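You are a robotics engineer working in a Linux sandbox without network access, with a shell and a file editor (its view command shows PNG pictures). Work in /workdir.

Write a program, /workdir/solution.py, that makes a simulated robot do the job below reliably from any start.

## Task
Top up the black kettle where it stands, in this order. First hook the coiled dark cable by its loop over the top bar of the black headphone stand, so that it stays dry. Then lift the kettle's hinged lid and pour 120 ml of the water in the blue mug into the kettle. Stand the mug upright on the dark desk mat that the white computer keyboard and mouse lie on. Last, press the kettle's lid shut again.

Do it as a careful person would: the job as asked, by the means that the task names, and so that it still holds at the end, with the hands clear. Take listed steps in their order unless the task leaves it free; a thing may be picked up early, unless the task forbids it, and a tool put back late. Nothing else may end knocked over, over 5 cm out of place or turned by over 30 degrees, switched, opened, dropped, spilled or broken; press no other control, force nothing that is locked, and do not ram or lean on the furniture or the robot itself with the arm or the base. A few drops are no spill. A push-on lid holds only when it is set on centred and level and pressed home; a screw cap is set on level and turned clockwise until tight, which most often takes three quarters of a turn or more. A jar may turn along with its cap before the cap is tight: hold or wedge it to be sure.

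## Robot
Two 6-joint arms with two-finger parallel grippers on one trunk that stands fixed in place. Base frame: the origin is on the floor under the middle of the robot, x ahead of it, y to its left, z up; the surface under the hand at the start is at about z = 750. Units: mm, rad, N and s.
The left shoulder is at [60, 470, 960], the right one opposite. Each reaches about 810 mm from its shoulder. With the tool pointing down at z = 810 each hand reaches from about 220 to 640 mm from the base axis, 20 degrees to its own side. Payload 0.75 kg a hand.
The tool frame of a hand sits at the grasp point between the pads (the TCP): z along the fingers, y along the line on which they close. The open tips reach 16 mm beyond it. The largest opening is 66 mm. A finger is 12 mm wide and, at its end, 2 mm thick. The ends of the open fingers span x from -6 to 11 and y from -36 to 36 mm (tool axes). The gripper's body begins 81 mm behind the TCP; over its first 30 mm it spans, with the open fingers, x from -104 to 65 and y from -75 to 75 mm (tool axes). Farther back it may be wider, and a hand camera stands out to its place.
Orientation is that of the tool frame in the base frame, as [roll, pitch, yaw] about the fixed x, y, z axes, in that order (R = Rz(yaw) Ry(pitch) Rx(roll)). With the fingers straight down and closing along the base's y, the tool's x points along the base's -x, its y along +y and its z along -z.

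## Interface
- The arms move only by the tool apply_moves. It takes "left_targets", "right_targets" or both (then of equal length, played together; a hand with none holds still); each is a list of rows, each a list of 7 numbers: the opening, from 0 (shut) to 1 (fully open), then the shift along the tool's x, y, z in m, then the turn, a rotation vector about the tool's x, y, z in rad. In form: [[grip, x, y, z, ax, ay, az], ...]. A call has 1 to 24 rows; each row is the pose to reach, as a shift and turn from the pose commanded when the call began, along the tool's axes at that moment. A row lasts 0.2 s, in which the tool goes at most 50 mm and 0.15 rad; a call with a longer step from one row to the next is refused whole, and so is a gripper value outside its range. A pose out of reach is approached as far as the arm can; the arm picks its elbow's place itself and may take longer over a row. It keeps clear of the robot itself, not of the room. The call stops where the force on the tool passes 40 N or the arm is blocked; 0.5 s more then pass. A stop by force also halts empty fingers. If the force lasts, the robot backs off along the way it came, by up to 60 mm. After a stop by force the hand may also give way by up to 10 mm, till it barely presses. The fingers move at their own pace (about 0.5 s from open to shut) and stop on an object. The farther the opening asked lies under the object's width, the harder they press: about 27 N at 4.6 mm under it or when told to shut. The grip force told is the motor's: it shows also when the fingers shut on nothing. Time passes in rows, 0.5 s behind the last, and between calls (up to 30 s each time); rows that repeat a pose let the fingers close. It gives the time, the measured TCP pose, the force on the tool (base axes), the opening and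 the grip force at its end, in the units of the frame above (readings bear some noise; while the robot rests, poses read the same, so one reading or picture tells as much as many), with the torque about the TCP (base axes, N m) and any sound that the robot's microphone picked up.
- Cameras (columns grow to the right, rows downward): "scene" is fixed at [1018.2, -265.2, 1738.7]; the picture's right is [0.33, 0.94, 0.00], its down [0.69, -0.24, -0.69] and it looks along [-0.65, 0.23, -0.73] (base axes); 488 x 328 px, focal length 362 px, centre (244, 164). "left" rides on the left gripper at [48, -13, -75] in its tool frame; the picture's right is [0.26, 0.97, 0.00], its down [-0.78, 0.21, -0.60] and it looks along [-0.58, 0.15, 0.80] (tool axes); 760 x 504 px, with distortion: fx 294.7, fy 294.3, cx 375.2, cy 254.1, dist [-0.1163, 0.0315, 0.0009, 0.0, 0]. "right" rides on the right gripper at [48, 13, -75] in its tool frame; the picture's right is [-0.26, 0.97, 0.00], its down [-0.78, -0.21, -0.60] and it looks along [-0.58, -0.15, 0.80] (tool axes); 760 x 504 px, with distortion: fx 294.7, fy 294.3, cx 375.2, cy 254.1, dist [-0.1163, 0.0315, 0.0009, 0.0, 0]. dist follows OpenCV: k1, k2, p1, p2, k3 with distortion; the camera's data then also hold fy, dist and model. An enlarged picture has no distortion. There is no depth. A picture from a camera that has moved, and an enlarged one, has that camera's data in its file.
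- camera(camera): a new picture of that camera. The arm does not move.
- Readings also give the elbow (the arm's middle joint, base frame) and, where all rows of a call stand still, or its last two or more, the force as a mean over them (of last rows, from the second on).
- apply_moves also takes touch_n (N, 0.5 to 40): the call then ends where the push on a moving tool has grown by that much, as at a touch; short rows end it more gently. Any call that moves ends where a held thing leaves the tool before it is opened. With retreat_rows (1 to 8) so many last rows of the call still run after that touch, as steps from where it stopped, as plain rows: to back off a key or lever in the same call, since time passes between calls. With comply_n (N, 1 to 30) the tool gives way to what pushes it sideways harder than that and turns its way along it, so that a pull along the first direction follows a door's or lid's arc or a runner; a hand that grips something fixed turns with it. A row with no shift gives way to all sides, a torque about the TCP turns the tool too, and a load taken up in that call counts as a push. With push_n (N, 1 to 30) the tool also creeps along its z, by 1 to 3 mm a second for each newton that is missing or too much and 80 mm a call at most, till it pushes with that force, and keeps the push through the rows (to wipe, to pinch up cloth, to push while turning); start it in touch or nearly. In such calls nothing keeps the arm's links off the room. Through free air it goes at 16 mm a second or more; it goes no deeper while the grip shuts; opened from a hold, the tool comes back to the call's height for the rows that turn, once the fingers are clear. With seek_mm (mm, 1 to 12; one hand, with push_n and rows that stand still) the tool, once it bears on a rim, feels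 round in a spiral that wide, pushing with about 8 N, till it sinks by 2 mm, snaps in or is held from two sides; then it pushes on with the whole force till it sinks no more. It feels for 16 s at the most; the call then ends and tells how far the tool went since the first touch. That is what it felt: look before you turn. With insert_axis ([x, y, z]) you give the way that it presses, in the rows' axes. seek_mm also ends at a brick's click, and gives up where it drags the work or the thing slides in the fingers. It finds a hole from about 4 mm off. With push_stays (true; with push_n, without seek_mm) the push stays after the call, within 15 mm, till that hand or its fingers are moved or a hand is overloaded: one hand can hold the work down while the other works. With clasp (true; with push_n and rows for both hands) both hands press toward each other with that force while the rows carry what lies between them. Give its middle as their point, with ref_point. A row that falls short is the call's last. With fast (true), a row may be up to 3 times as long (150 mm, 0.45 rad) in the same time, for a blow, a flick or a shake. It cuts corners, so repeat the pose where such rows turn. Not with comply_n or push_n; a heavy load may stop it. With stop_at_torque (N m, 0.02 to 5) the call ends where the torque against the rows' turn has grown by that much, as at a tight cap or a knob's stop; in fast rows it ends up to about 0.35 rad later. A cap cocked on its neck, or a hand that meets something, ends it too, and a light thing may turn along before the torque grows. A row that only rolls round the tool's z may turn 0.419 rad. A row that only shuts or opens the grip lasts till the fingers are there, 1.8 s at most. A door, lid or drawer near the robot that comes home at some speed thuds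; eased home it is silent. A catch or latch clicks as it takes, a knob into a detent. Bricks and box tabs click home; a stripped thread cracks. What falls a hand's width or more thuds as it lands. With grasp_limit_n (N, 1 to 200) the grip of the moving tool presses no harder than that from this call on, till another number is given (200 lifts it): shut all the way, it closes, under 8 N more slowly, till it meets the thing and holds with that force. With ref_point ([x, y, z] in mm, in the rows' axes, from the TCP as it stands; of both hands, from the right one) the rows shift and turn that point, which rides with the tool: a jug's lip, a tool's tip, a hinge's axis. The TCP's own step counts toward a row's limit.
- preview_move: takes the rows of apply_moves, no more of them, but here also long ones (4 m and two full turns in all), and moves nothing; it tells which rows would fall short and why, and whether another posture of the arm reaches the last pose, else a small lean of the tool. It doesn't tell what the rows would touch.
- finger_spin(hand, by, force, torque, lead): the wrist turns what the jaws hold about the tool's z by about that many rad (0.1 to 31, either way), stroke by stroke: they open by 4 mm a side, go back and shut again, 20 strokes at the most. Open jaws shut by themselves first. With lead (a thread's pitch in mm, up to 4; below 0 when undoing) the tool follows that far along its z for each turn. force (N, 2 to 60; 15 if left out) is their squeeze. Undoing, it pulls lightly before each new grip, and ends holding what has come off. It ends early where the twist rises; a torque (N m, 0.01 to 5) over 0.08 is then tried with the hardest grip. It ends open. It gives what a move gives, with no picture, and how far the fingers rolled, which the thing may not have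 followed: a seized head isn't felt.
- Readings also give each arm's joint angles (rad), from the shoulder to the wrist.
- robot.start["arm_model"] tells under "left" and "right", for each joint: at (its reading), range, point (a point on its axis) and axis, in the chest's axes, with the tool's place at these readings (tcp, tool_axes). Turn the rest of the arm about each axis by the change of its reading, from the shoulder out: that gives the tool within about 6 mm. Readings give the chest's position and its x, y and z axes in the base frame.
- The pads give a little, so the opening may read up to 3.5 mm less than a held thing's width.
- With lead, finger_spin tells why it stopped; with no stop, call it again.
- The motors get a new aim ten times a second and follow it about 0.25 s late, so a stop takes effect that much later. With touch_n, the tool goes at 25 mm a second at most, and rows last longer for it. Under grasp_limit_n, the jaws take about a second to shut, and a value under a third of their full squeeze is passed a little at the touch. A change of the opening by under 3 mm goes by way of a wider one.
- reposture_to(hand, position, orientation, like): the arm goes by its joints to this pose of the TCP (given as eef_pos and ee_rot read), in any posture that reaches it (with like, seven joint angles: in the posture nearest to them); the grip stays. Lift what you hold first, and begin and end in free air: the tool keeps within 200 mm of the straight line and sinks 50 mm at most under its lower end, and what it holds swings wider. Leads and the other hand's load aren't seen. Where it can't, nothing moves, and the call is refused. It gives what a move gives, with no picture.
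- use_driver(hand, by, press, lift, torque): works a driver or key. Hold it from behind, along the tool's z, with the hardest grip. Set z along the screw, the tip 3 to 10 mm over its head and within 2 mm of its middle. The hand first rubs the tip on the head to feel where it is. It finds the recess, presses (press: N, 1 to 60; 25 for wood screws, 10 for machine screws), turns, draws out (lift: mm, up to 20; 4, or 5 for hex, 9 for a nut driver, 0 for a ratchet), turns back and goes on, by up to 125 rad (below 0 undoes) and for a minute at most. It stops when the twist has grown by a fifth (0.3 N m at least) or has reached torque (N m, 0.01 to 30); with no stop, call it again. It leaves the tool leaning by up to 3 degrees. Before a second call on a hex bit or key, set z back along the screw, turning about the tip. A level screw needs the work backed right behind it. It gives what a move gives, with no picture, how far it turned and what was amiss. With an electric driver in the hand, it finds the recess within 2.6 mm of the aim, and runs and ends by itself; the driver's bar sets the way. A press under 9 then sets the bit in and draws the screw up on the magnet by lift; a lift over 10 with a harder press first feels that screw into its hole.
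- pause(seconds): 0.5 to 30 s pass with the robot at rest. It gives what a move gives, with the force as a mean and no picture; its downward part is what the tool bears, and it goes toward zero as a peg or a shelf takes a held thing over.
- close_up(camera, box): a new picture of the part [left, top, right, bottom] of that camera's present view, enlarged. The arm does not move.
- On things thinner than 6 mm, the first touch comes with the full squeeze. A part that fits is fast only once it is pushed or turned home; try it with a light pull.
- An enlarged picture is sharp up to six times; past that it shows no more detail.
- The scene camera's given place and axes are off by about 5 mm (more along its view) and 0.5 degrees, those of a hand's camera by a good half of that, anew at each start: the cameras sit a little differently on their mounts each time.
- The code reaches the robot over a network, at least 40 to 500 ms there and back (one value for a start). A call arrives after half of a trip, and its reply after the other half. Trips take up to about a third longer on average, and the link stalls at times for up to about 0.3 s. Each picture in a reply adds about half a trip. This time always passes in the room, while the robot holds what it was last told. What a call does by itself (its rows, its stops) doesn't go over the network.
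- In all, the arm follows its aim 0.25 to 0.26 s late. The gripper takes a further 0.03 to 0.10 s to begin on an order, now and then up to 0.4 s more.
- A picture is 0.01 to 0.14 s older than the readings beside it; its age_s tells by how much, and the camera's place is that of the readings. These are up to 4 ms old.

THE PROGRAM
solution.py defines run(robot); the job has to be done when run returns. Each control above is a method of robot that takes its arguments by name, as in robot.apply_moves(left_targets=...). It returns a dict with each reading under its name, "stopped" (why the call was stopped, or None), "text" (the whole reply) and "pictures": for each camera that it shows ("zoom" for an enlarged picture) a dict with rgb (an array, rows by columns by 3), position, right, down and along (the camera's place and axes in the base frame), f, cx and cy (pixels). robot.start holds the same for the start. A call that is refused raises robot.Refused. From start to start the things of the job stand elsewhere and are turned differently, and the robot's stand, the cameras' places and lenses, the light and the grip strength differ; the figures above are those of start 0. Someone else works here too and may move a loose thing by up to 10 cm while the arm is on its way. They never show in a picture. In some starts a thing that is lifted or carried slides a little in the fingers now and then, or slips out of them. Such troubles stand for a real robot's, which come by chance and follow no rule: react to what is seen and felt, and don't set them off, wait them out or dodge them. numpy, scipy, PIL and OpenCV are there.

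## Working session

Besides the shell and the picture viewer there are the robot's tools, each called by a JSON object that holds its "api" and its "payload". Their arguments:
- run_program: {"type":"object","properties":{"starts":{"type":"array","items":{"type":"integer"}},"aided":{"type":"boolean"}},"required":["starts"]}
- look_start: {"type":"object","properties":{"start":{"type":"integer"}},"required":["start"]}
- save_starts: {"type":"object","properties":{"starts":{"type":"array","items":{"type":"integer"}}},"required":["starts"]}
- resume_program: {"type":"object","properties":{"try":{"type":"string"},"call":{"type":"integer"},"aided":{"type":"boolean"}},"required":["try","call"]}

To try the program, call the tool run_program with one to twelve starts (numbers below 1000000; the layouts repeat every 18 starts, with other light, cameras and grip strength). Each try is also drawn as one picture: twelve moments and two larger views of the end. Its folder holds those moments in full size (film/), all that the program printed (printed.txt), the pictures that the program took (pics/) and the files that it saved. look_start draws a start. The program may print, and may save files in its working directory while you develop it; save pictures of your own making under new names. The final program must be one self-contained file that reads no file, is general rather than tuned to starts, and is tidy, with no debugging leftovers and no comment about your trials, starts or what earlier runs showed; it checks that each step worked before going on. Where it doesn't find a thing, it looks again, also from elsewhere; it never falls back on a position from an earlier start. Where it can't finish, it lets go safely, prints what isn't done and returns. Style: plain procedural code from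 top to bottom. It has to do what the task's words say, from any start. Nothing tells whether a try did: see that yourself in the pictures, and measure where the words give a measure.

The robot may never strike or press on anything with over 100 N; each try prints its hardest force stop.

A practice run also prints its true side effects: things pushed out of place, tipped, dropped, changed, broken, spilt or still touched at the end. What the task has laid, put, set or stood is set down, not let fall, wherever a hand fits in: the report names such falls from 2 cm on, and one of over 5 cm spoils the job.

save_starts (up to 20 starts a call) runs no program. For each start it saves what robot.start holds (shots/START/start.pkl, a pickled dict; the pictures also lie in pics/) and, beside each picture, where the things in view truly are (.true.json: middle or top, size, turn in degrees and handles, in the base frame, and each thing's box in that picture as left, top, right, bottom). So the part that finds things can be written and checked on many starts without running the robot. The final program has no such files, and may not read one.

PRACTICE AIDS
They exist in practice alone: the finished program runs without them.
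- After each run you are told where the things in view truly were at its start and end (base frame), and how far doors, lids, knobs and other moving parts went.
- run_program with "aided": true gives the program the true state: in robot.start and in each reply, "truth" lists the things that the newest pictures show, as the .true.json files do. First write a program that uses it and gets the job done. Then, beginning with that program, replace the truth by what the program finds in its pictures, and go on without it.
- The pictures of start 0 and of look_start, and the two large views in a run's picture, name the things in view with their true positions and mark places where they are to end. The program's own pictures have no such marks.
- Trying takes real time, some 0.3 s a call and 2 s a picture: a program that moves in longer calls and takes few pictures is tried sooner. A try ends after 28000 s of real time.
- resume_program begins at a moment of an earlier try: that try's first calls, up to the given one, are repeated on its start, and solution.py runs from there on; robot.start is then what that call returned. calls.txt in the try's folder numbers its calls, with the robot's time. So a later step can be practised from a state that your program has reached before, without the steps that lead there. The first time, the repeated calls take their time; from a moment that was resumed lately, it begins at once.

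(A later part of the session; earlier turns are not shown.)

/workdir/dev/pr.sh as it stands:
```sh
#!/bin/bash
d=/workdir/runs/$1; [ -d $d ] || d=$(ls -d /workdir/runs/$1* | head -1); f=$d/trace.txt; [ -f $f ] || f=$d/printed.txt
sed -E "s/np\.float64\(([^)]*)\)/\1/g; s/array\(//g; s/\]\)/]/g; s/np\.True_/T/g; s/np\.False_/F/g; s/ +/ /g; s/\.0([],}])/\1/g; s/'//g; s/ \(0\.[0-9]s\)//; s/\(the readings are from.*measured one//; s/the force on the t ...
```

```bash
cd /workdir/dev; cat p8_mug.py p9_run.py
```

```text
# ---------------------------------------------------------------- the mug

TOP_UP, RIM_OPENING, TIPPING = 120.0, 44.0, 8 * DEG
FLOW = 0.21   # ml a second that run over the lip, for each (ml that stand above it) ** 1.5


def rim_holds(lean=28 * DEG):
    """Poses of the mug in the tool's axes when its wall is pinched from a slant, with either finger inside."""
    around, side = grid(np.arange(40, 321, 20), (-90, 90))
    return (shift(4.8, 34.3 * np.sign(side), -11.5) @ turn(Y, np.pi - lean) @ turn(Z, -side - around)
            @ shift(0, 0, -MUG_HEIGHT))


def pouring(w, arm, choices, tilts):
    """The mug's poses as it tips; a choice is the bearing, the lip's angle from the handle and the lip's least height.
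    To spare the arm's reach, the lip stays nearer to the shoulder until the water runs."""
    toward, lip, least = np.moveaxis(np.asarray(choices)[..., None], -2, 0)
    above = np.maximum(np.interp(tilts, np.array([30, 45, 60, 80]) * DEG, (88, 62, 44, 30)), least)
    mouth = placed(w.things["kettle"], np.array([[-17, 0, RIM]]))[0]
    nearer = np.interp(tilts - tilts[0], np.array([0, 8, 16]) * DEG, (40, 16, 2))[:, None] * unit((arm.shoulder - mouth) * [1, 1, 0])
    return (shift(mouth + nearer) @ turn(Z, toward) @ shift(-11 - 0.12 * above, 0, above)
            @ turn(Y, tilts) @ shift(-MUG_BORE - 2, 0, -MUG_HEIGHT) @ turn(Z, -lip))


def hidden_share(w, arm, q, mugs):
    """Share of the held mug that the arm hides from the scene camera."""
    points = placed(mugs, np.array([(x, y, z) for x, y in ((30, 0), (-30, 0), (0, 30), (0, -30)) for z in (5, 75)]))
    return behind_balls(arm_balls(arm, q), points, w.whole["scene"].pose[:3, 3]).mean(-1)


def pourings(w, arm, holds, tilts, count, near=None):
    """For poses of the mug in the hand: the best worth of pouring from it, and the choice for that, perhaps near another."""
    toward, aside, least = grid(np.arange(0, 360, 8), np.arange(-48, 49, 12), np.array([30, 55, 80, 105]) / DEG)
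    liking = -0.6 * aside ** 2 - (least / 150) ** 2
    best = np.full(len(holds), -np.inf), np.zeros((len(holds), 3))
    for k, (hold, tool) in enumerate(zip(holds, inverse(holds))):
        choices = np.column_stack([toward, wrap(np.arctan2(tool[1, 3], tool[0, 3]) + np.pi + aside), least])
        mugs = pouring(w, arm, choices, tilts)
        q, room = joint_path(arm, mugs @ tool)
        worth = liking + 1.5 * ease(room, 16 * DEG) + ease(np.abs(choices[:, 1]) - 30 * DEG, 20 * DEG)
        if near is not None:
            worth -= 0.6 * np.abs(wrap(choices - near)[:, :2]).sum(1)
        tried = ranked(worth, count)
        if len(tried):
            load = SimpleNamespace(name="mug", pose=hold)
            total = (worth[tried] + 1.5 * ease(clearance(w, arm, q[tried], 14, touched=["kettle"], load=load).min(-1) - 6, 25)
                     + ease(clearance(w, arm, q[tried], 14, load=load).min(-1) - 2, 10)
                     - hidden_share(w, arm, q[tried, -2], mugs[tried, -2]) ** 2)
            best[0][k], best[1][k] = total.max(), choices[tried[total.argmax()]]
    return best


def places_at(w, arm, depths):
    """Poses for standing the mug at these distances behind the mat's edge, or before it, and the worth of each."""
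    along = np.arange(w.mat.ends[0] + 70, w.mat.ends[1] - 70, 30)[:, None] * np.cross(Z, w.mat.inward)
    spots = np.vstack([w.mat.edge + depth * w.mat.inward + along for depth in depths])
    spots[:, 2] = surface_height(w, spots)
    poses = (shift(spots)[:, None] @ turn(Z, np.arange(0, 360, 20) * DEG)).reshape(-1, 4, 4)
    worth = (ease(room_left(w, arm, carried(poses, LOADS["mug"]), ["desk", "mug"]) - 8, 30)
             + 0.5 * ease(np.abs((poses[:, :3, 3] - w.mat.edge) @ w.mat.inward) - MUG_RADIUS, 50))
    return poses[np.isfinite(worth)], worth[np.isfinite(worth)]


def on_mat(w, arm):
    return places_at(w, arm, (58, 75, 95))


def settings(w, arm, holds, places):
    """For poses of the mug in the hand: the best worth of standing it on one of the places, and its pose there."""
    poses = places[0] @ inverse(holds)[:, None]
    q, room = joint_path(arm, np.stack([shift(0, 0, 70) @ poses, poses], 2))
    worth = places[1] + ease(room, 20 * DEG)
    best = np.full(len(holds), -np.inf), np.zeros((len(holds), 4, 4))
    for k in range(len(holds)):
        tried = ranked(worth[k], 40)
        if len(tried):
            total = worth[k, tried] + ease(clearance(w, arm, q[k, tried], RIM_OPENING, ["desk"], skip=["mug"]).min(-1) - 8, 25)
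            best[0][k], best[1][k] = total.max(), places[0][tried[total.argmax()]]
    return best


def takings(w, arm, mugs):
    """For poses of the standing mug: the worth of taking it up in each of the rim holds."""
    q, room = joint_path(arm, shift(0, 0, np.array([0.0, 45, 95])) @ mugs[..., None, None, :, :] @ inverse(rim_holds())[:, None])
    worth, able = ease(room, 14 * DEG), room > 0
    worth[able] += ease(clearance(w, arm, q[able][:, ::2], RIM_OPENING, skip=["mug"]).min(-1) - 4, 20)
    return worth


def relays(w, taker, uses):
    """Places before the mat from which an arm can take the mug, with their worth; uses: that of each hold afterwards."""
    poses, worth = places_at(w, taker, (-242, -215, -185, -150, -110, -70))
    between_arms = np.abs(poses[:, 1, 3]) < 200
    poses, worth = poses[between_arms], worth[between_arms] + (takings(w, taker, poses[between_arms]) + uses).max(-1)
    return poses[np.isfinite(worth)], worth[np.isfinite(worth)]


def toward_mat(w, arm):
    """Places for an arm to leave the mug: on the mat, or else where the other arm can take it there."""
    other = other_arm(w, arm)
    direct, relayed = on_mat(w, arm), relays(w, other, settings(w, other, rim_holds(), on_mat(w, other))[0] - 0.8)
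    return np.vstack([direct[0], relayed[0]]), np.r_[direct[1], relayed[1]]


def water_in(level, tilt):
    """Millilitres in the tilted mug when the water stands at this level in its middle."""
    across = np.arange(0.25 - MUG_BORE, MUG_BORE, 0.5)
    depth = np.maximum(np.asarray(level)[..., None] - MUG_FLOOR + across * np.tan(tilt)[..., None], 0)
    return depth @ np.sqrt(MUG_BORE ** 2 - across ** 2) / 1000


def water_kept(tilt):
    return water_in(MUG_HEIGHT - MUG_BORE * np.tan(tilt), tilt)


def tilt_to_keep(water):
    """The tilt at which so many ml stand level with the lip."""
    tilts = np.arange(85, 20, -0.5) * DEG
    return np.interp(water, water_kept(tilts), tilts)


def left_after(water, tilts):
    """Millilitres that stay in the mug when it goes through tilts, one a row."""
    for before, after in zip(tilts, tilts[1:]):
        for share in np.arange(0.05, 1, 0.1):
            water = water - 0.02 * FLOW * np.maximum(water - water_kept(before + share * (after - before)), 0) ** 1.5
    return water


def sweep_to_keep(water, keep, first):
    """Tilts, one a row, that tip the mug from a first tilt and bring it back with so many ml left."""
    ramp, peaks = np.arange(1, 7) * TIPPING, np.arange(85 * DEG, first, -0.5 * DEG)
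    below = np.r_[ramp[::-1], np.zeros(1 + int(np.clip((water - keep) / 15, 0, 3))), ramp]
    return np.maximum(np.interp(keep, left_after(water, np.maximum(peaks - below[:, None], first)), peaks) - below, first)


def gauge(w, arm):
    """Looks into the standing mug from a slant, finds its place and gives the millilitres in it."""
    for bearings in (range(0, 360, 30), (60, 90, 120), (240, 270, 300), (150, 180, 210)):
        view = watch(w, arm, w.things["mug"][:3, 3] + MUG_HEIGHT * Z, 90, (68, 76), bearings)
        if view and not confirm(w, "mug", view):
            look_for(w, arm, "mug")
        elif view:
            view = zoom_on(w, arm.hand, w.things["mug"][:3, 3] + 60 * Z, 70)
            mug, rim, _ = fit_mug(view, w.things["mug"], (4, 2, 1), (0.03, 0.03))
            level, edge = water_level(view, mug)
            if rim > 0.3 and edge > 0.2 and tilt_of(mug) < 5 * DEG:
                return water_in(level, 0.0)
    raise RuntimeError("the water in the mug can't be seen")


def side_views(w, arm, mug):
    """Enlarged views of the held mug, as many as are asked for: the scene camera's and, if it is tilted, the free hand's."""
    centre, free = (mug @ shift(MUG.middle))[:3, 3], other_arm(w, arm)
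    yield zoom_on(w, "scene", centre, 85)
    if tilt_of(mug) > 20 * DEG:
        view = watch(w, free, centre, 260, (5, 20, 35)) and zoom_on(w, free.hand, centre, 85)
        rest(w, free)
        yield view


def seat_mug(w, arm):
    """Fits the way that the mug sits in the fingers, with its tilt as seen from the side; tells whether it is there.
    It may swivel between the pads, but can hardly rock."""
    view, middle = take(w, arm.hand), shift(0, 0, MUG_HEIGHT - 10)
    guess, tilts, pads = view.tool @ arm.load.pose, (0.15, 0.004), view.tool[:3, 1]
    for side in filter(None, side_views(w, arm, guess)):
        fits = [fit_mug(side, guess, (20, 12, 6, 3, 1.5, 1)[first:], (0.15, 0.05), pads) for first in range(4)]
        mug, _, share = max(fits, key=lambda fit: fit[2])
        if share > 0.3 and abs(mug[:3, 2] @ pads) < 0.1:
            guess, tilts = shift((guess @ middle - mug @ middle)[:3, 3]) @ by_handle(side, mug), (0.003, 0.003)
            break
    for reaches in ((10, 6, 3, 1.5), (20, 15, 10, 6, 3, 1.5)):
        mug, rim, _ = fit_mug(view, guess, reaches, tilts, pads)
        if rim > 0.25 and arm.width > 2.5:
            w.things["mug"] = by_handle(view, mug)
            arm.load.pose = inverse(view.tool) @ w.things["mug"]
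            return True
    return False


def check_hold(w, arm):
    if not seat_mug(w, arm):
        raise RuntimeError("the mug has left the fingers")


def take_mug(w, arm, uses):
    """Pinches the mug's rim and lifts it; uses: the worth of each of the rim holds for what follows."""
    for _ in range(5):
        worth = takings(w, arm, w.things["mug"]) + uses
        if not np.isfinite(worth.max()):
            return False
        arm.opening = RIM_OPENING
        if close_in(w, arm, "mug", shift(0, 0, np.array([95.0, 42, 0])) @ inverse(rim_holds()[worth.argmax()])):
            standing, hold = w.things["mug"], inverse(tool_now(arm)) @ w.things["mug"]
            if 3.5 < grip(w, arm, 0) < 13:
                arm.load = SimpleNamespace(name="mug", pose=hold)
                glide(w, arm, shift(0, 0, 18) @ tool_now(arm), 4)
                if seat_mug(w, arm) and not glide(w, arm, shift(0, 0, 40) @ righted(w.things["mug"]) @ inverse(arm.load.pose), 8):
                    if seat_mug(w, arm):
                        return True
                if arm.width > 2.5:
                    glide(w, arm, standing @ inverse(arm.load.pose), 4, learn=False)
                arm.load, w.things["mug"] = None, standing
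            grip(w, arm, RIM_OPENING)
            glide(w, arm, shift(0, 0, 70) @ tool_now(arm), 10)
        look_for(w, arm, "mug")
    raise RuntimeError("the mug can't be taken up")


def set_mug(w, arm, places):
    """Stands the held mug on one of the places and takes the hand off it."""
    for _ in range(4):
        (worth,), (place,) = settings(w, arm, arm.load.pose[None], places)
        arrived = np.isfinite(worth) and travel(w, arm, joints_for(arm, shift(0, 0, 60) @ place @ inverse(arm.load.pose))[0], 18)
        check_hold(w, arm)
        if arrived and not glide(w, arm, shift(0, 0, 16) @ place @ inverse(arm.load.pose), 8):
            check_hold(w, arm)
            if glide(w, arm, shift(0, 0, -6) @ place @ inverse(arm.load.pose), 2.5, learn=False) != "out of reach":
                grip(w, arm, RIM_OPENING)
                arm.load, w.things["mug"] = None, place
                glide(w, arm, shift(0, 0, 70) @ tool_now(arm), 8)
                return
    raise RuntimeError("there is no way to set the mug down")


def kettle_stays(w, arm):
    """Whether the open kettle is still where it was, as the scene camera or else the free hand sees it."""
    kettle = w.things["kettle"]
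    view = from_afar(w, "kettle", 40)
    if not (view and fit_kettle(w, view) and w.lid > LID_WIDE and gap(kettle, w.things["kettle"])[0] < 15):
        w.things["kettle"] = kettle
        see_lid(w, other_arm(w, arm))
        rest(w, other_arm(w, arm))
    if w.lid < LID_WIDE:
        raise RuntimeError("the kettle's lid has fallen")
    if gap(kettle, w.things["kettle"])[0] > 15:
        return False
    w.things["kettle"] = kettle
    return True


def over_kettle(w, arm, tilts, choice):
    """Brings the mug to the kettle's mouth at the first tilt, in legs, as it may shift; gives the choice of `pouring`, or None."""
    for _ in range(7):
        planned = arm.load.pose
        (worth,), (choice,) = pourings(w, arm, planned[None], tilts, 400, choice)
        goal = joints_for(arm, pouring(w, arm, choice, tilts)[0] @ inverse(planned))[0]
        path = route(w, arm, goal) if np.isfinite(worth) else None
        if path is None:
            return None
        steep = mug_tilt(arm, path) > max(tilt_of(w.things["mug"]) + 18 * DEG, 27 * DEG)
        stopped = follow(w, arm, path[:steep.argmax()] if steep.any() else path, 18 if tilt_of(w.things["mug"]) < 20 * DEG else 10)
        check_hold(w, arm)
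        if kettle_stays(w, arm) and not stopped and not steep.any() and tilt_of(inverse(planned) @ arm.load.pose) < 5 * DEG:
            return choice
    return None


def pour(w, arm, tilts, water, goal):
    """Pours till `goal` ml are left, in brisk sweeps, as a stream that dies away would cling to the mug's side.
    The second sweep makes up for how the mug has shifted in the fingers during the first."""
    choice, tools = None, []
    for keep in [(water + goal) / 2, goal] if water - goal > 60 else [goal]:
        choice = over_kettle(w, arm, tilts, choice)
        if choice is None:
            return
        water = left_after(water, [tilt_of(tool @ arm.load.pose) for tool in tools])
        tools = pouring(w, arm, choice, sweep_to_keep(water, keep, tilts[0])) @ inverse(arm.load.pose)
        path, room = joint_path(arm, tools)
        if room < -3 * DEG or glide(w, arm, tools[0], 5):
            return
        note(w, w.robot.pause(seconds=1.5))
        if play(w, arm, path[1:], fast=True):
            glide(w, arm, tools[0], 30)
            return


def take_to_pour(w, tilts):
    """Takes the mug with the arm that pours best, if need be from a better place; gives the arm and where it may leave the mug."""
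    near, ways = nearest_arm(w, "mug"), []
    for arm in w.arms.values():
        ends = toward_mat(w, arm)
        uses = pourings(w, arm, rim_holds(22 * DEG), tilts, 150)[0] + settings(w, arm, rim_holds(), ends)[0]
        ways.append(((takings(w, arm, w.things["mug"]) + uses).max(), arm, uses, ends, None))
        places = relays(w, arm, uses)
        worth = takings(w, near, w.things["mug"]) + settings(w, near, rim_holds(), places)[0]
        ways.append((worth.max() - 0.6, arm, uses, ends, places))
    worth, arm, uses, ends, places = max(ways, key=lambda way: way[0])
    if not np.isfinite(worth):
        raise RuntimeError("neither arm can pour into the kettle")
    if places:
        move_mug(w, near, places)
    rest(w, other_arm(w, arm))
    see_lid(w, arm)
    return (arm, ends) if take_mug(w, arm, uses) else (None, None)


def move_mug(w, arm, places):
    rest(w, other_arm(w, arm))
    if take_mug(w, arm, settings(w, arm, rim_holds(), places)[0]):
        set_mug(w, arm, places)


def top_up(w):
    full = water = gauge(w, nearest_arm(w, "mug"))
    if full < TOP_UP + 15:
        raise RuntimeError("there is too little water in the mug")
    tilts = np.linspace(min(tilt_to_keep(full) - 7 * DEG, 42 * DEG), tilt_to_keep(full - TOP_UP) + 6 * DEG, 5)
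    for _ in range(4):
        arm, ends = take_to_pour(w, tilts)
        if arm:
            pour(w, arm, tilts, water, full - TOP_UP)
            set_mug(w, arm, ends)
            water = gauge(w, arm)
        if full - water > TOP_UP - 10:
            print(f"poured {full - water:.0f} ml")
            return
    raise RuntimeError(f"only {full - water:.0f} ml are poured")


def mug_to_mat(w):
    for _ in range(4):
        if (w.things["mug"][:3, 3] - w.mat.edge) @ w.mat.inward > MUG_RADIUS:
            return
        worths = {hand: (takings(w, arm, w.things["mug"]) + settings(w, arm, rim_holds(), toward_mat(w, arm))[0]).max()
                  for hand, arm in w.arms.items()}
        arm = w.arms[max(worths, key=worths.get)]
        move_mug(w, arm, toward_mat(w, arm))
        gauge(w, arm)
    raise RuntimeError("the mug doesn't get onto the mat")


# ---------------------------------------------------------------- the job

def let_go(w):
    """Sets down whatever is held and takes the hands away."""
    for arm in w.arms.values():
        try:
            if arm.load and arm.load.name == "mug" and arm.width > 2.5:
                set_mug(w, arm, places_at(w, arm, (-200, -150, -100, 58, 85)))
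            elif arm.load and arm.width > 2.5:
                lying = w.things["cable"] @ inverse(arm.load.pose)
                if travel(w, arm, joints_for(arm, shift(0, 0, 70) @ lying)[0]) and not glide(w, arm, lying, 8):
                    grip(w, arm, COIL_OPENING)
                    arm.load = None
                    glide(w, arm, shift(0, 0, 70) @ lying)
            if not arm.load:
                rest(w, arm)
        except (RuntimeError, w.robot.Refused) as error:
            print(f"the {arm.hand} hand stays where it is: {error}")


def run(robot):
    steps = [(survey, None), (find_things, None), (hang_cable, "hang the cable"), (open_lid, "open the lid"),
             (top_up, "pour the water"), (mug_to_mat, "stand the mug on the mat"), (shut_lid, "shut the lid")]
    w = make_world(robot)
    for number, (step, _) in enumerate(steps):
        try:
            step(w)
        except (RuntimeError, robot.Refused) as error:
            print(f"{error}; not done: " + ", ".join(words for _, words in steps[number:] if words))
            let_go(w)
            return
    print("done")
```

```bash
cd /workdir/dev; cat p6_cable.py p7_lid.py; cat rec.py e6.py
```

```text
# ---------------------------------------------------------------- the cable

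COIL_OPENING, COIL_RELEASE = 38.0, 22.0
THREAD = np.array([(98, 0, 288), (82, 0, 281), (66, 0, 272), (52, 0, 264), (38, 0, 261), (26, 0, 257),
                   (24, 0, 251)], float)


def cable_grasps():
    """Tool poses in the cable's axes with one finger inside the coil and the tips just over the desk."""
    around, tilt, flip = grid(np.arange(45, 316, 15), (-42, -35, -25, -12, 0, 12, 25, 35, 42), (0, 180))
    poses = (shift(COIL * heading(around)) @ turn(Z, around - np.pi / 2) @ turn(Y, np.pi + tilt) @ turn(Z, flip)
             @ shift(-1.5, 0, -11))
    lowest = placed(poses, np.array([[-5.0, 0, 16], [8, 0, 16]]))[..., 2].min(-1)
    return shift(0, 0, 1.0 - lowest) @ poses


def threadings(stand):
    """Rows of the cable's poses that take its loop over the tip of the bar, and the cost of each row."""
    face, spin, lean, skew = grid((-90, 90), np.arange(0, 360, 20), (0, 12, 24), (-24, -12, 0, 12, 24))
    facing = turn(Z, skew) @ turn(Y, face - lean) @ turn(Z, spin) @ shift(0, 0, -COIL_Z)
    askew = np.hypot(lean - 12 * DEG, skew) / (30 * DEG)
    return stand @ shift(THREAD) @ facing[:, None], -0.5 * askew ** 2 - 0.1 * (1 + facing[:, 2, 0]) ** 2


def hangings(w, arm, holds, count):
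    """For poses of the cable in the hand: the best worth of hanging it, and the tool's poses for that.
    A coil that is held at its top would stay on the finger."""
    rows, liking = threadings(w.things["stand"])
    tools = inverse(holds)
    poses = rows @ (shift(4 * unit(tools[:, :3, 3] * [1, 1, 0])) @ tools)[:, None, None]
    leave = poses[:, :, -1:] @ shift(0, 0, np.array([-15.0, -35, -60]))
    q, room = joint_path(arm, np.concatenate([poses, leave], 2))
    on_top = np.maximum(poses[:, :, -1, 2, 3] - rows[:, -1, 2, 3], 0) / COIL
    worth = liking + ease(room, 15 * DEG) - on_top ** 2
    best = np.full(len(holds), -np.inf), np.zeros((len(holds), len(THREAD), 4, 4))
    for k, hold in enumerate(holds):
        tried = ranked(worth[k], count)
        if len(tried):
            way, load = q[k, tried], SimpleNamespace(name="cable", pose=hold)
            opened = carried(tool_at(arm, way[:, len(THREAD) - 1:]), finger_balls(COIL_RELEASE))
            total = (worth[k, tried] + ease(clearance(w, arm, way, touched=["stand"], load=load).min(-1) - 5, 20)
                     + ease(clearance(w, arm, way[:, :len(THREAD) - 1], 12, load=load).min(-1) - 1, 10)
                     + ease(room_left(w, arm, opened, ["cable"]).min(-1), 12))
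            best[0][k], best[1][k] = total.max(), poses[k, tried[total.argmax()]]
    return best


def plan_cable(w, arm):
    """The grasp, in the cable's axes, that is best for both taking it up and hanging it."""
    grasps = cable_grasps()
    q, room = joint_path(arm, shift(0, 0, np.array([0.0, 30, 70])) @ w.things["cable"] @ grasps[:, None])
    fingers = carried(tool_at(arm, q), finger_balls(COIL_OPENING))
    worth = (ease(room, 12 * DEG) + ease(room_left(w, arm, arm_balls(arm, q)).min(-1) - 4, 20)
             + ease(room_left(w, arm, fingers, ["cable", "desk"]).min(-1) - 3, 15))
    tried = ranked(worth, 150)
    if not len(tried):
        return None
    total = worth[tried] + hangings(w, arm, inverse(grasps[tried]), 40)[0]
    return grasps[tried[total.argmax()]] if np.isfinite(total.max()) else None


def take_cable(w, arm):
    """Tries to pinch the coil and lift it; tells whether the hand has it."""
    grasp = plan_cable(w, arm)
    if grasp is None:
        return False
    arm.opening = COIL_OPENING
    if not close_in(w, arm, "cable", shift(0, 0, np.array([75.0, 28, -1])) @ grasp):
        return False
    hold = inverse(tool_now(arm)) @ w.things["cable"]
    if not 3 < grip(w, arm, 0) < 18:
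        grip(w, arm, COIL_OPENING)
    glide(w, arm, shift(0, 0, 70) @ tool_now(arm), 12)
    if 3 < arm.width < 18:
        arm.load = SimpleNamespace(name="cable", pose=hold)
    return arm.load is not None


def seat_cable(arm, view):
    """Fits the way that the coil sits in the fingers; tells whether it is still there."""
    def moved(x):
        return view.tool @ shift(x[3:]) @ twist(np.r_[x[:3], 0, 0, 0]) @ arm.load.pose
    if arm.width < 3:
        return False
    view = SimpleNamespace(**{**vars(view), "screen": view.screen[:0]})
    pose = moved(fit_outline([view], lambda x: [(CABLE, moved(x))], [0.08, 0.15, 0.12, 3, 1.5, 3], (5, 3, 2)))
    if support([view], [(CABLE, pose)], (), 1.5) > 0.27:
        arm.load.pose = inverse(view.tool) @ pose
    return True


def thread_cable(w, arm):
    """Tries to take the loop over the bar and let it go there; tells whether it got that far."""
    seat_cable(arm, take(w, arm.hand))
    worth, poses = hangings(w, arm, arm.load.pose[None], 400)
    if not np.isfinite(worth[0]):
        return False
    loops = inverse(w.things["stand"]) @ poses[0] @ arm.load.pose
    if not travel(w, arm, joints_for(arm, poses[0, 0])[0], 30):
        return False
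    for ahead in (loops[:2], loops[2:]):
        view, before = take(w, arm.hand), tool_now(arm)
        if not seat_cable(arm, view) or not confirm(w, "stand", view):
            return False
        way = w.things["stand"] @ ahead @ inverse(arm.load.pose)
        if glide(w, arm, way, 8) or gap(tool_now(arm), way[-1])[0] > 10 or arm.width < 3:
            glide(w, arm, np.concatenate([way[-2::-1], [before]]), 8, learn=False)
            return False
    grip(w, arm, COIL_RELEASE)
    arm.load = None
    del w.things["cable"]
    glide(w, arm, tool_now(arm) @ shift(0, 0, -60), 8)
    return True


def hanging_support(w, view):
    """How well a view shows the cable's loop around the bar, hanging in the likeliest way that isn't edge on."""
    def hung(x):
        return (w.things["stand"] @ shift(x[0], 0, BAR) @ turn(Z, x[1]) @ turn(X, x[2])
                @ shift(0, 0, x[4] + BAR_RADIUS + COIL_HALF - COIL) @ turn(Y, x[3] + np.pi / 2))
    guesses = [np.array([along, swing * DEG, rock * DEG, 0, 0])
               for along, swing, rock in product(range(-22, 60, 6), range(-36, 37, 18), range(-40, 41, 20))]
    guesses = [x for x in guesses if abs(unit(view.pose[:3, 3] - hung(x)[:3, 3]) @ hung(x)[:3, 2]) > 0.45]
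    guesses.sort(key=lambda x: -support([view], [(LOOP, hung(x))], (), 3))
    fits = [guess + fit_outline([view], lambda x: [(LOOP, hung(guess + x))], [5, 0.2, 0.2, 0.15, 2], (4, 3, 2))
            for guess in guesses[:5]]
    return max([support([view], [(LOOP, hung(x))], (), 1.5) for x in fits], default=0.0)


def cable_hangs(w, arm):
    """Looks at the bar, from more than one side if need be."""
    for sides in ((-25, -12, 0, 12, 25), (-45, -30, 135, 150), (30, 45, 210, 225), (0, 165, 180, 195)):
        stand = w.things["stand"]
        bearings = np.arctan2(stand[1, 0], stand[0, 0]) / DEG + np.array(sides)
        view = watch(w, arm, (stand @ shift(20, 0, BAR - 25))[:3, 3], 130, (0, 15, 30, 45), bearings)
        if view and not confirm(w, "stand", view):
            look_for(w, arm, "stand")
        if view and hanging_support(w, view) > 0.37:
            return True
    return False


def hang_cable(w):
    arm = nearest_arm(w, "stand")
    for _ in range(6):
        if arm.load or take_cable(w, arm):
            if thread_cable(w, arm):
                if cable_hangs(w, arm):
                    return rest(w, arm)
                w.things["cable"] = shift(w.things["stand"][:3, 3])
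            elif arm.width > 3:
                look_for(w, arm, "stand")
                continue
        arm.load = None
        look_for(w, arm, "cable")
    raise RuntimeError("the cable doesn't get onto the bar")


# ---------------------------------------------------------------- the lid

KNOB_OPENING, LID_WIDE = 48.0, 70 * DEG


def swings(w, arm, first, last):
    """The best way to take the knob from one angle of the lid to another: its worth and (around, tilt, tilt at the end)."""
    around, tilt, slip = grid(np.arange(0, 360, 15), np.arange(-60, 61, 12), np.arange(-60, 61, 15))
    keep = np.abs(tilt + slip) < 65 * DEG
    choices = np.column_stack([around, tilt, tilt + slip])[keep]
    angles = np.linspace(first, last, 6)
    poses = knob_poses(w.things["kettle"], choices, angles)
    back = shift(0, 0, np.array([-25.0, -50]))
    q, room = joint_path(arm, np.concatenate([poses[:, :1] @ back[::-1], poses, poses[:, -1:] @ back], 1))
    askew = np.abs(np.sin(choices[:, 0]))
    worth = ease(room, 15 * DEG) - 0.25 * askew ** 2 - 0.3 * (choices[:, 1:] ** 2).sum(1) - 0.2 * slip[keep] ** 2
    tried = ranked(worth, 150)
    if not len(tried):
        return -np.inf, None
    total, known = worth[tried], w.lid
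    for column, w.lid in enumerate(np.r_[first, first, angles, last, last]):
        total = (total + ease(clearance(w, arm, q[tried, column], KNOB_OPENING, touched=["lid"]) - 3, 15) / 4)
    w.lid = known
    return total.max(), choices[tried[total.argmax()]]


def knob_poses(kettle, choices, angles):
    """Tool poses that hold the knob at each angle of the lid, while it swivels between the pads."""
    share = (angles - angles[0]) / (angles[-1] - angles[0])
    tilt = choices[..., 1:2] + (choices[..., 2:] - choices[..., 1:2]) * share
    return lid_pose(kettle, angles) @ shift(KNOB) @ turn(Z, choices[..., :1]) @ turn(Y, np.pi + tilt) @ shift(-1.5, 0, -3)


def see_lid(w, arm):
    """Looks at the kettle from above and finds its place and the angle of its lid."""
    for attempt in range(3):
        view = watch(w, arm, w.things["kettle"][:3, 3] + (RIM + 30) * Z, 150 + 30 * attempt, (35, 50, 65))
        if view is None:
            continue
        kettle = fit_kettle(w, view)
        if kettle:
            return
        look_for(w, arm, "kettle")
    raise RuntimeError("the kettle's lid can't be seen")


def fit_kettle(w, view):
    def parts(x):
        kettle = shift(x[:3]) @ w.things["kettle"] @ turn(Z, x[3])
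        return [(KETTLE, kettle), (LID, lid_pose(kettle, angle + x[4]))]
    body = [(KETTLE, w.things["kettle"])]
    angle = max(np.arange(0, 86, 4) * DEG, key=lambda a: support([view], [(LID, lid_pose(w.things["kettle"], a))], body, 4))
    x = fit_outline([view], parts, [8, 8, 2, 0.1, 0.1], (7, 4, 2.5, 1.5), blockers_for(w, "kettle"))
    if support([view], parts(x), blockers_for(w, "kettle"), 1.5) < SURE - 0.05:
        return False
    w.things["kettle"], w.lid = parts(x)[0][1], angle + x[4]
    return True


def swing_lid(w, last):
    """Tries to take the lid by its knob to an angle, and lets go; gives the arm, with the tool's pose at the knob if it got there."""
    plans = {hand: swings(w, arm, w.lid, last) for hand, arm in w.arms.items()}
    arm = w.arms[max(plans, key=lambda hand: plans[hand][0])]
    worth, choice = plans[arm.hand]
    if not np.isfinite(worth):
        raise RuntimeError("neither arm can work the kettle's lid")
    rest(w, other_arm(w, arm))
    poses = knob_poses(np.eye(4), choice, np.linspace(w.lid, last, 12))
    arm.opening = KNOB_OPENING
    if close_in(w, arm, "kettle", poses[0] @ shift(0, 0, np.array([-75.0, -35, 0]))):
        if 15 < grip(w, arm, 0, grasp_limit_n=10) < 29 and not glide(w, arm, w.things["kettle"] @ poses[1:], 8, learn=False):
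            w.lid = last
        grip(w, arm, KNOB_OPENING, grasp_limit_n=200)
        glide(w, arm, tool_now(arm) @ shift(0, 0, -50), 10)
    return arm


def open_lid(w):
    for _ in range(4):
        arm = swing_lid(w, LID_OPEN - 2 * DEG)
        see_lid(w, arm)
        if w.lid > LID_WIDE:
            return rest(w, arm)
    raise RuntimeError("the kettle's lid doesn't open")


def press_lid(w, arm):
    """Presses the knob straight down with the shut fingertips."""
    tilt, around = grid((0, 12, 24), np.arange(0, 360, 15))
    tips = shift(KNOB + 3 * Z) @ turn(Z, around) @ turn(Y, np.pi + tilt) @ shift(-1.5, 0, -16)
    stages = shift(0, 0, np.array([50.0, 15, 2])) @ tips[:, None]
    q, room = joint_path(arm, w.things["kettle"] @ stages)
    worth = ease(room, 25 * DEG) + ease(clearance(w, arm, q, 0, touched=["lid"]).min(-1) - 3, 15) - 2 * tilt ** 2
    arm.opening = 0
    for k in ranked(worth - 0.1 * np.abs(q[:, 0] - joints_now(arm)).max(-1), 1):
        if close_in(w, arm, "kettle", stages[k]):
            over = tool_now(arm)
            glide(w, arm, shift(0, 0, -10) @ over, 2, learn=False)
            glide(w, arm, shift(0, 0, 50) @ over, 10)


def shut_lid(w):
    for _ in range(4):
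        arm = swing_lid(w, 0.0) if w.lid > 8 * DEG else nearest_arm(w, "kettle")
        if w.lid <= 8 * DEG:
            press_lid(w, arm)
        see_lid(w, arm)
        if w.lid < 2.5 * DEG:
            return rest(w, arm)
    raise RuntimeError("the kettle's lid doesn't shut")




# ======================= development only
import pickle, time, sys, traceback
np.set_printoptions(suppress=True, linewidth=200, precision=2)
class Recorder:
    def __init__(self, robot):
        self.robot, self.start, self.Refused, self.log = robot, robot.start, robot.Refused, []
        self.truth = {}
        self.keep('start', {}, robot.start)
    def keep(self, name, kw, r):
        self.last = {**self.__dict__.get('last', {}), **r}
        for t in r.get('truth', []): self.truth[t['name'] + (' top' if 'top' in t else '')] = t
        self.log.append((name, kw, {k: v for k, v in r.items() if k not in ('pictures', 'scene', 'left', 'right', 'zoom')},
                         {c: {k: v for k, v in p.items() if k != 'rgb'} for c, p in r.get('pictures', {}).items()}))
    def __getattr__(self, name):
        def call(**kw):
            r = getattr(self.robot, name)(**kw)
            self.keep(name, kw, r)
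            if r.get('stopped'): print('  STOP call', len(self.log) - 1, r['stopped'])
            for line in r['text'].split('\n'):
                if 'sound' in line or 'hear' in line: print('  SOUND call', len(self.log) - 1, line)
            return r
        return call
    def save(self):
        pickle.dump(self.log, open('log.pkl', 'wb'))
def dump_world(w, name):
    d = {k: v for k, v in vars(w).items() if k != 'robot'}
    for v in w.views: v.cache = {}
    pickle.dump(d, open(name, 'wb'))
def truth_pose(robot, name):
    key = {'cable': 'coiled cable', 'stand': 'headphone stand top', 'lid': 'kettle lid'}.get(name, name)
    t = robot.truth.get(key)
    return {k: v for k, v in t.items() if k in ('centre', 'top', 'yaw', 'tilt', 'now', 'foot_top_z', 'pivot') or k not in ('name', 'size', 'box', 'handles', 'moves', 'axis', 'shut_open')} if t else None
def status(w, arm, label, *names):
    r = w.robot.last; h = arm.hand
    print(f'[{len(w.robot.log) - 1}]', label, 't', r.get('time'), 'tcp', tool_now(arm)[:3, 3], 'F', r.get(h + '_force'), 'T', r.get(h + '_wrist_torque'), 'w', arm.width, r.get(h + '_finger_force'), *[truth_pose(w.robot, n) for n in names])
def checkpoint(w, name):
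    print('CHECKPOINT', name, 'call', len(w.robot.log) - 1)
    w.truth = w.robot.truth
    dump_world(w, name + '.pkl')
def restore(robot, path):
    w = SimpleNamespace(**pickle.load(open(path, 'rb'))); w.robot = robot
    robot.truth.update({k: v for k, v in w.truth.items() if k not in robot.truth})
    return w
def xyyaw(p): return np.array([p[0, 3], p[1, 3], np.arctan2(p[1, 0], p[0, 0]) / DEG])
def traced(name, show=None):
    f = globals()[name]
    def g(*a, **k):
        t0 = time.process_time(); r = f(*a, **k)
        print('  ' * 2, f'[{len(ROBOT.log) - 1}] {name}', *[x for x in a if isinstance(x, (str, float, int))], *[x.hand for x in a if hasattr(x, 'hand')], '->', show(r, *a, **k) if show else r, f'({time.process_time() - t0:.1f}s)')
        return r
    globals()[name] = g
def tr(name):
    t = truth_pose(ROBOT, name)
    return t and {k: t[k] for k in ('centre', 'top', 'yaw', 'tilt', 'now') if k in t}
def sup(w, name, view): return round(support([view], parts_of(w, name, w.things[name]), blockers_for(w, name), 1.5), 2)
def trace_all():
    traced('confirm', lambda r, w, name, view: (r, sup(w, name, view), xyyaw(w.things[name]), round(w.things[name][2, 3], 1), tr(name)))
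    traced('search', lambda r, w, name, *a: (r[0] is not None and xyyaw(r[0]), round(r[1], 2), tr(name)))
    traced('refit', lambda r, w, name, view: (view.camera, r is not None, r is not None and np.round([support([view], parts_of(w, name, r), blockers_for(w, name), 1.5), *gap(r, w.things[name])], 2)))
    traced('calibrate'); traced('find_mat', lambda r, w: r and (r.edge, r.inward, r.ends))
    traced('travel'); traced('watch', lambda r, *a, **k: r is not None)
    traced('glide', lambda r, w, arm, poses, *a, **k: (r, 'off', tool_now(arm)[:3, 3] - np.reshape(poses, (-1, 4, 4))[-1][:3, 3], 'F', ROBOT.last.get(arm.hand + '_force'), 'w', arm.width))
    traced('grip'); traced('hanging_support'); traced('gauge'); traced('water_level', lambda r, *a: np.array(r))
    traced('fit_mug', lambda r, view, *a: (view.camera, round(view.f), round(tilt_of(r[0]) / DEG, 1), np.array(r[1:])))
    traced('seat_cable', lambda r, arm, view: (r, round(support([view], [(CABLE, view.tool @ arm.load.pose)], (), 1.5), 2), arm.load.pose[:3, 3], arm.load.pose[:3, 2], tr('cable')))
    traced('seat_mug', lambda r, w, arm: (r, round(tilt_of(w.things['mug']) / DEG, 1), placed(arm.load.pose, np.array([[0, 0, 95.]]))[0].round(), arm.load.pose[:3, 2], 'w', arm.width, 'bend', round((arm.motors[2] - arm.crank) / DEG), 'F', round(np.linalg.norm(ROBOT.last[arm.hand + '_force'])), tr('mug')))
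    traced('fit_kettle', lambda r, w, view: (r, sup(w, 'kettle', view), xyyaw(w.things['kettle']), round(w.lid / DEG, 1), tr('lid')))
    traced('pourings', lambda r, *a: (round(r[0].max(), 2), r[1][r[0].argmax()] / [DEG, DEG, 1])); traced('settings', lambda r, *a: (round(r[0].max(), 2), xyyaw(r[1][r[0].argmax()]))); traced('swings', lambda r, *a: (round(r[0], 2), r[1] is not None and r[1] / DEG))
    traced('plan_cable', lambda r, *a: r is not None and r[:3, 2])
    traced('over_kettle', lambda r, *a: r is not None)
    for name in ('take_mug', 'pour', 'set_mug'):
        def after(f, name=name):
            def g(w, *a):
                r = f(w, *a); checkpoint(w, name); return r
            return g
        globals()[name] = after(globals()[name])
    traced('play', lambda r, w, arm, path, **k: (r, ROBOT.log[-1][2]['time'] - ROBOT.log[-2][2]['time'], len(path))) if 0 else None
    traced('sweep_to_keep', lambda r, *a: round(r.max() / DEG, 1))
    f = globals()['take']
    def keep(w, *a):
        v = f(w, *a); v.call = len(ROBOT.log) - 1; SHOTS.append(v); v.things = dict(w.things); v.lid = w.lid
        v.loads = {h: arm.load and (arm.load.name, arm.load.pose) for h, arm in w.arms.items()}
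        return v
    globals()['take'] = keep
SHOTS = []
def run(robot):
    global ROBOT
    robot = ROBOT = Recorder(robot)
    trace_all()
    sys.stdout = open('trace.txt', 'w', buffering=1)
    w = restore(robot, RESUME) if RESUME else make_world(robot)
    try:
        for step in STEPS:
            print('==', step); globals()[step](w)
            if step != 'survey': checkpoint(w, step)
    except Exception:
        traceback.print_exc(file=sys.stdout); checkpoint(w, 'fail')
    finally:
        robot.save(); sys.stdout.close(); sys.stdout = sys.__stdout__
        print(''.join(l for l in open('trace.txt') if l.startswith(('poured', 'Runtime', 'Refused')) or 'Error' in l))
        for v in SHOTS: v.cache = {}
        pickle.dump([v for v in SHOTS if not any(v is u for u in w.views)], open('shots.pkl', 'wb'))
```

```bash
cd /workdir/dev; ls ../runs/025_start35 ../runs/025_start35/film; ./pr.sh 025_start35 | grep -v fit_mug | sed -n '1,400p' | awk '/top_up|gauge/ {f=1} f' | head -120
```

```text
../runs/025_start35:
calls.txt
fail.pkl
film
film.png
find_things.pkl
hang_cable.pkl
log.pkl
open_lid.pkl
pics
pour.pkl
printed.txt
set_mug.pkl
shots.pkl
solution.py
take_mug.pkl
trace.txt

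../runs/025_start35/film:
00_0s.png
01_18s.png
02_37s.png
03_59s.png
04_78s.png
05_127s.png
06_161s.png
07_191s.png
08_229s.png
09_270s.png
10_338s.png
11_378s.png
== top_up
 [90] travel 45 left -> True
 [91] watch 90 left -> True
 [91] refit mug -> (left True [0.58 3.62 0.01])
 [91] confirm mug -> (True 0.58 [370.0 309.0 70.0] 752.5 {[375 329 797] 71 t0})
 [92] water_level -> [55.6 0.49]
 [92] gauge left -> 183.5
 [92] settings right -> (-0.83 [553.6 -95.3 80. ])
 [92] pourings 150 left -> (-2.57 [112.  175.7 105. ]) (2.4s)
 [92] settings left -> (-0 [606.0 533.5 180. ])
 [92] settings left -> (-2.57 [286.6 151.2 120. ])
 [92] settings left -> (-0 [605.3 503.5 160. ])
 [92] pourings 150 right -> (-0.34 [168.  103.7 55. ]) (4.5s)
 [92] settings right -> (-0.83 [553.6 -95.3 80. ])
 [92] settings left -> (-2.38 [258.1 91.8 20. ])
 [93] travel right -> True
 [95] travel 45 left -> True
 [96] watch 150 left -> True
 [96] fit_kettle -> (True 0.66 [352.2 -57.5 103.4] 84.6 {[339 -3 1006] now: 81.9})
 [98] travel left -> True
 [99] refit mug -> (left True [0.52 1.15 0.05])
 [99] confirm mug -> (True 0.52 [370.1 309.8 72.7] 753.3 {[375 329 797] 71 t0})
 [100] glide 10 left -> ([0.02 0.52 0.74] F [1.8 -2.2 5.3] w 43.9)
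 [101] refit mug -> (left True [0.49 0.66 0.04])
 [101] confirm mug -> (True 0.49 [369.9 309.8 70.4] 752.7 {[375 329 797] 71 t0})
 [102] glide 10 left -> ([0.12 -0.39 0.04] F [-0.5 0.4 5.2] w 43.9)
 [103] grip 0 left -> 6.9
 [104] glide 4 left -> ([-0.56 -0.94 -6.08] F [0.5 -0.4 -14.1] w 6.9)
 [106] seat_mug left -> (True 2.3 [6. -36. -9.] [0.46 -0.02 -0.89] w 6.9 bend 83 F 14 {[374 330 809] 67 t2})
 [107] glide 8 left -> ([1.17 -0.06 0.29] F [5 -4.7 -12.2] w 6.9)
 [109] seat_mug left -> (True 0.4 [6. -36. -9.] [0.46 -0.02 -0.89] w 6.9 bend 81 F 14 {[375 329 849] 67 t0})
CHECKPOINT take_mug call 109
 [109] pourings 400 left -> (-2.12 [112.  176.6 105. ])
 [109] over_kettle left -> False (8.8s)
CHECKPOINT pour call 109
 [109] settings left -> (-0 [606.8  563.5 -80. ])
 [113] travel 18 left -> True
 [114] seat_mug left -> (True 1.5 [5. -36. -10.] [0.43 -0.02 -0.9 ] w 6.9 bend 78 F 17 {[606 549 856] -80 t0})
 [115] glide 8 left -> ([-1.71 -2.33 -0.46] F [-0.2 -0.2 1] w 6.9)
 [116] seat_mug left -> (True 0.2 [5. -36. -10.] [0.43 -0.02 -0.9 ] w 6.9 bend 79 F 1 {[604 547 812] -81 t2})
 [117] glide 2.5 left -> ([2.05 -1.76 9.57] F [-10.6 -1.3 9.3] w 6.9)
 [118] grip 44.0 left -> 44.1
 [119] glide 8 left -> ([3.07 -1.02 3.4 ] F [0.7 1.3 -9.8] w 44.1)
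CHECKPOINT set_mug call 119
 [120] travel 45 left -> True
 [121] watch 90 left -> True
 [121] refit mug -> (left True [0.53 4.47 0.01])
 [121] confirm mug -> (True 0.53 [608.2 563.2 -79.2 ] 757.2 {[608 549 800] -79 t0})
 [122] water_level -> [56.9 0.46]
 [122] gauge left -> 188.2
 [122] settings right -> (-0.81 [553.6 -95.3 80. ])
 [122] pourings 150 left -> (-2.4 [120.  -92.2 105. ]) (2.4s)
 [122] settings left -> (-0 [606.0 533.5 180. ])
 [122] settings left -> (-2.4 [391.6  148.6 140. ])
 [122] settings left -> (-0 [605.3 503.5 160. ])
 [122] pourings 150 right -> (-0.31 [168.  123.7 55. ]) (4.6s)
 [122] settings right -> (-0.81 [553.6 -95.3 80. ])
 [122] settings left -> (-2.33 [258.1 91.8 20. ])
 [123] travel right -> True
 [125] travel 45 left -> True
 [126] watch 150 left -> True
 [126] fit_kettle -> (True 0.62 [350.0 -57.6 101.8] -2.6 {[339 -3 1006] now: 81.9})
 SOUND call 128 heard: click
 [128] travel left -> True
 [129] refit mug -> (left True [0.38 1.08 0.04])
 [129] confirm mug -> (True 0.38 [608.9 563.0 -81.4] 756.4 {[608 549 800] -79 t0})
 [130] glide 10 left -> ([-1.59 6.33 24.9] F [-10.2 3.7 31.7] w 51.1)
 SOUND call 131 heard: click
 [131] glide 12 left -> ([4.11 6.2  -6.68] F [-9.2 -0.1 -3] w 48.8)
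 [132] search mug -> (False 0 {[608 549 800] -79 t0})
 STOP call 133 stopped in row 6 (left hand): the held thing left the tool; the commanded pose is now the measured one
 SOUND call 133 heard: click click
 [134] travel 45 left -> False
 [135] travel 45 left -> True
 [136] watch 266.7 left -> True
 [136] search mug -> ([626.2 638.3 138.6] 0.19 {[611 656 809] 1 t89})
 [137] travel 45 left -> True
 [138] watch 266.7 left -> True
 [138] search mug -> ([612.1 661.8 -94.8] 0.32 {[611 656 809] 1 t89})
 [139] travel 45 left -> True
 [140] watch 266.7 left -> True
 [140] search mug -> (False 0 {[611 656 809] 1 t89})
 [141] travel 45 left -> True
 [142] watch 266.7 left -> True
 [142] search mug -> ([602.1 654.5 -152.7] 0.28 {[611 656 809] 1 t89})
 [143] travel 45 left -> True
 [144] watch 266.7 left -> True
 [144] search mug -> (False 0 {[611 656 809] 1 t89})
 [145] travel 45 left -> True
 [146] watch 266.7 left -> True
 [146] search mug -> ([591.5 654.9 -126.8] 0.39 {[611 656 809] 1 t89})
Traceback (most recent call last):
 File "solution.py" line 1991 in run
 print(== step); globals()[step](w)
 ~~~~~~~~~~~~~~~^^^
 File "solution.py" line 1841 in top_up
 arm ends = take_to_pour(w tilts)
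 ~~~~~~~~~~~~^^^^^^^^^^
 File "solution.py" line 1826 in take_to_pour
 return (arm ends) if take_mug(w arm uses) else (None None)
 ~~~~~~~~^^^^^^^^^^^^^^
 File "solution.py" line 1971 in g
 r = f(w *a); checkpoint(w name); return r
 File "solution.py" line 1737 in take_mug
 look_for(w arm "mug")
 ~~~~~~~~^^^^^^^^^^^^^^^
 File "solution.py" line 1217 in look_for
 raise RuntimeError(f"the {name} cant be found")
RuntimeError: the mug cant be found
CHECKPOINT fail call 146
```

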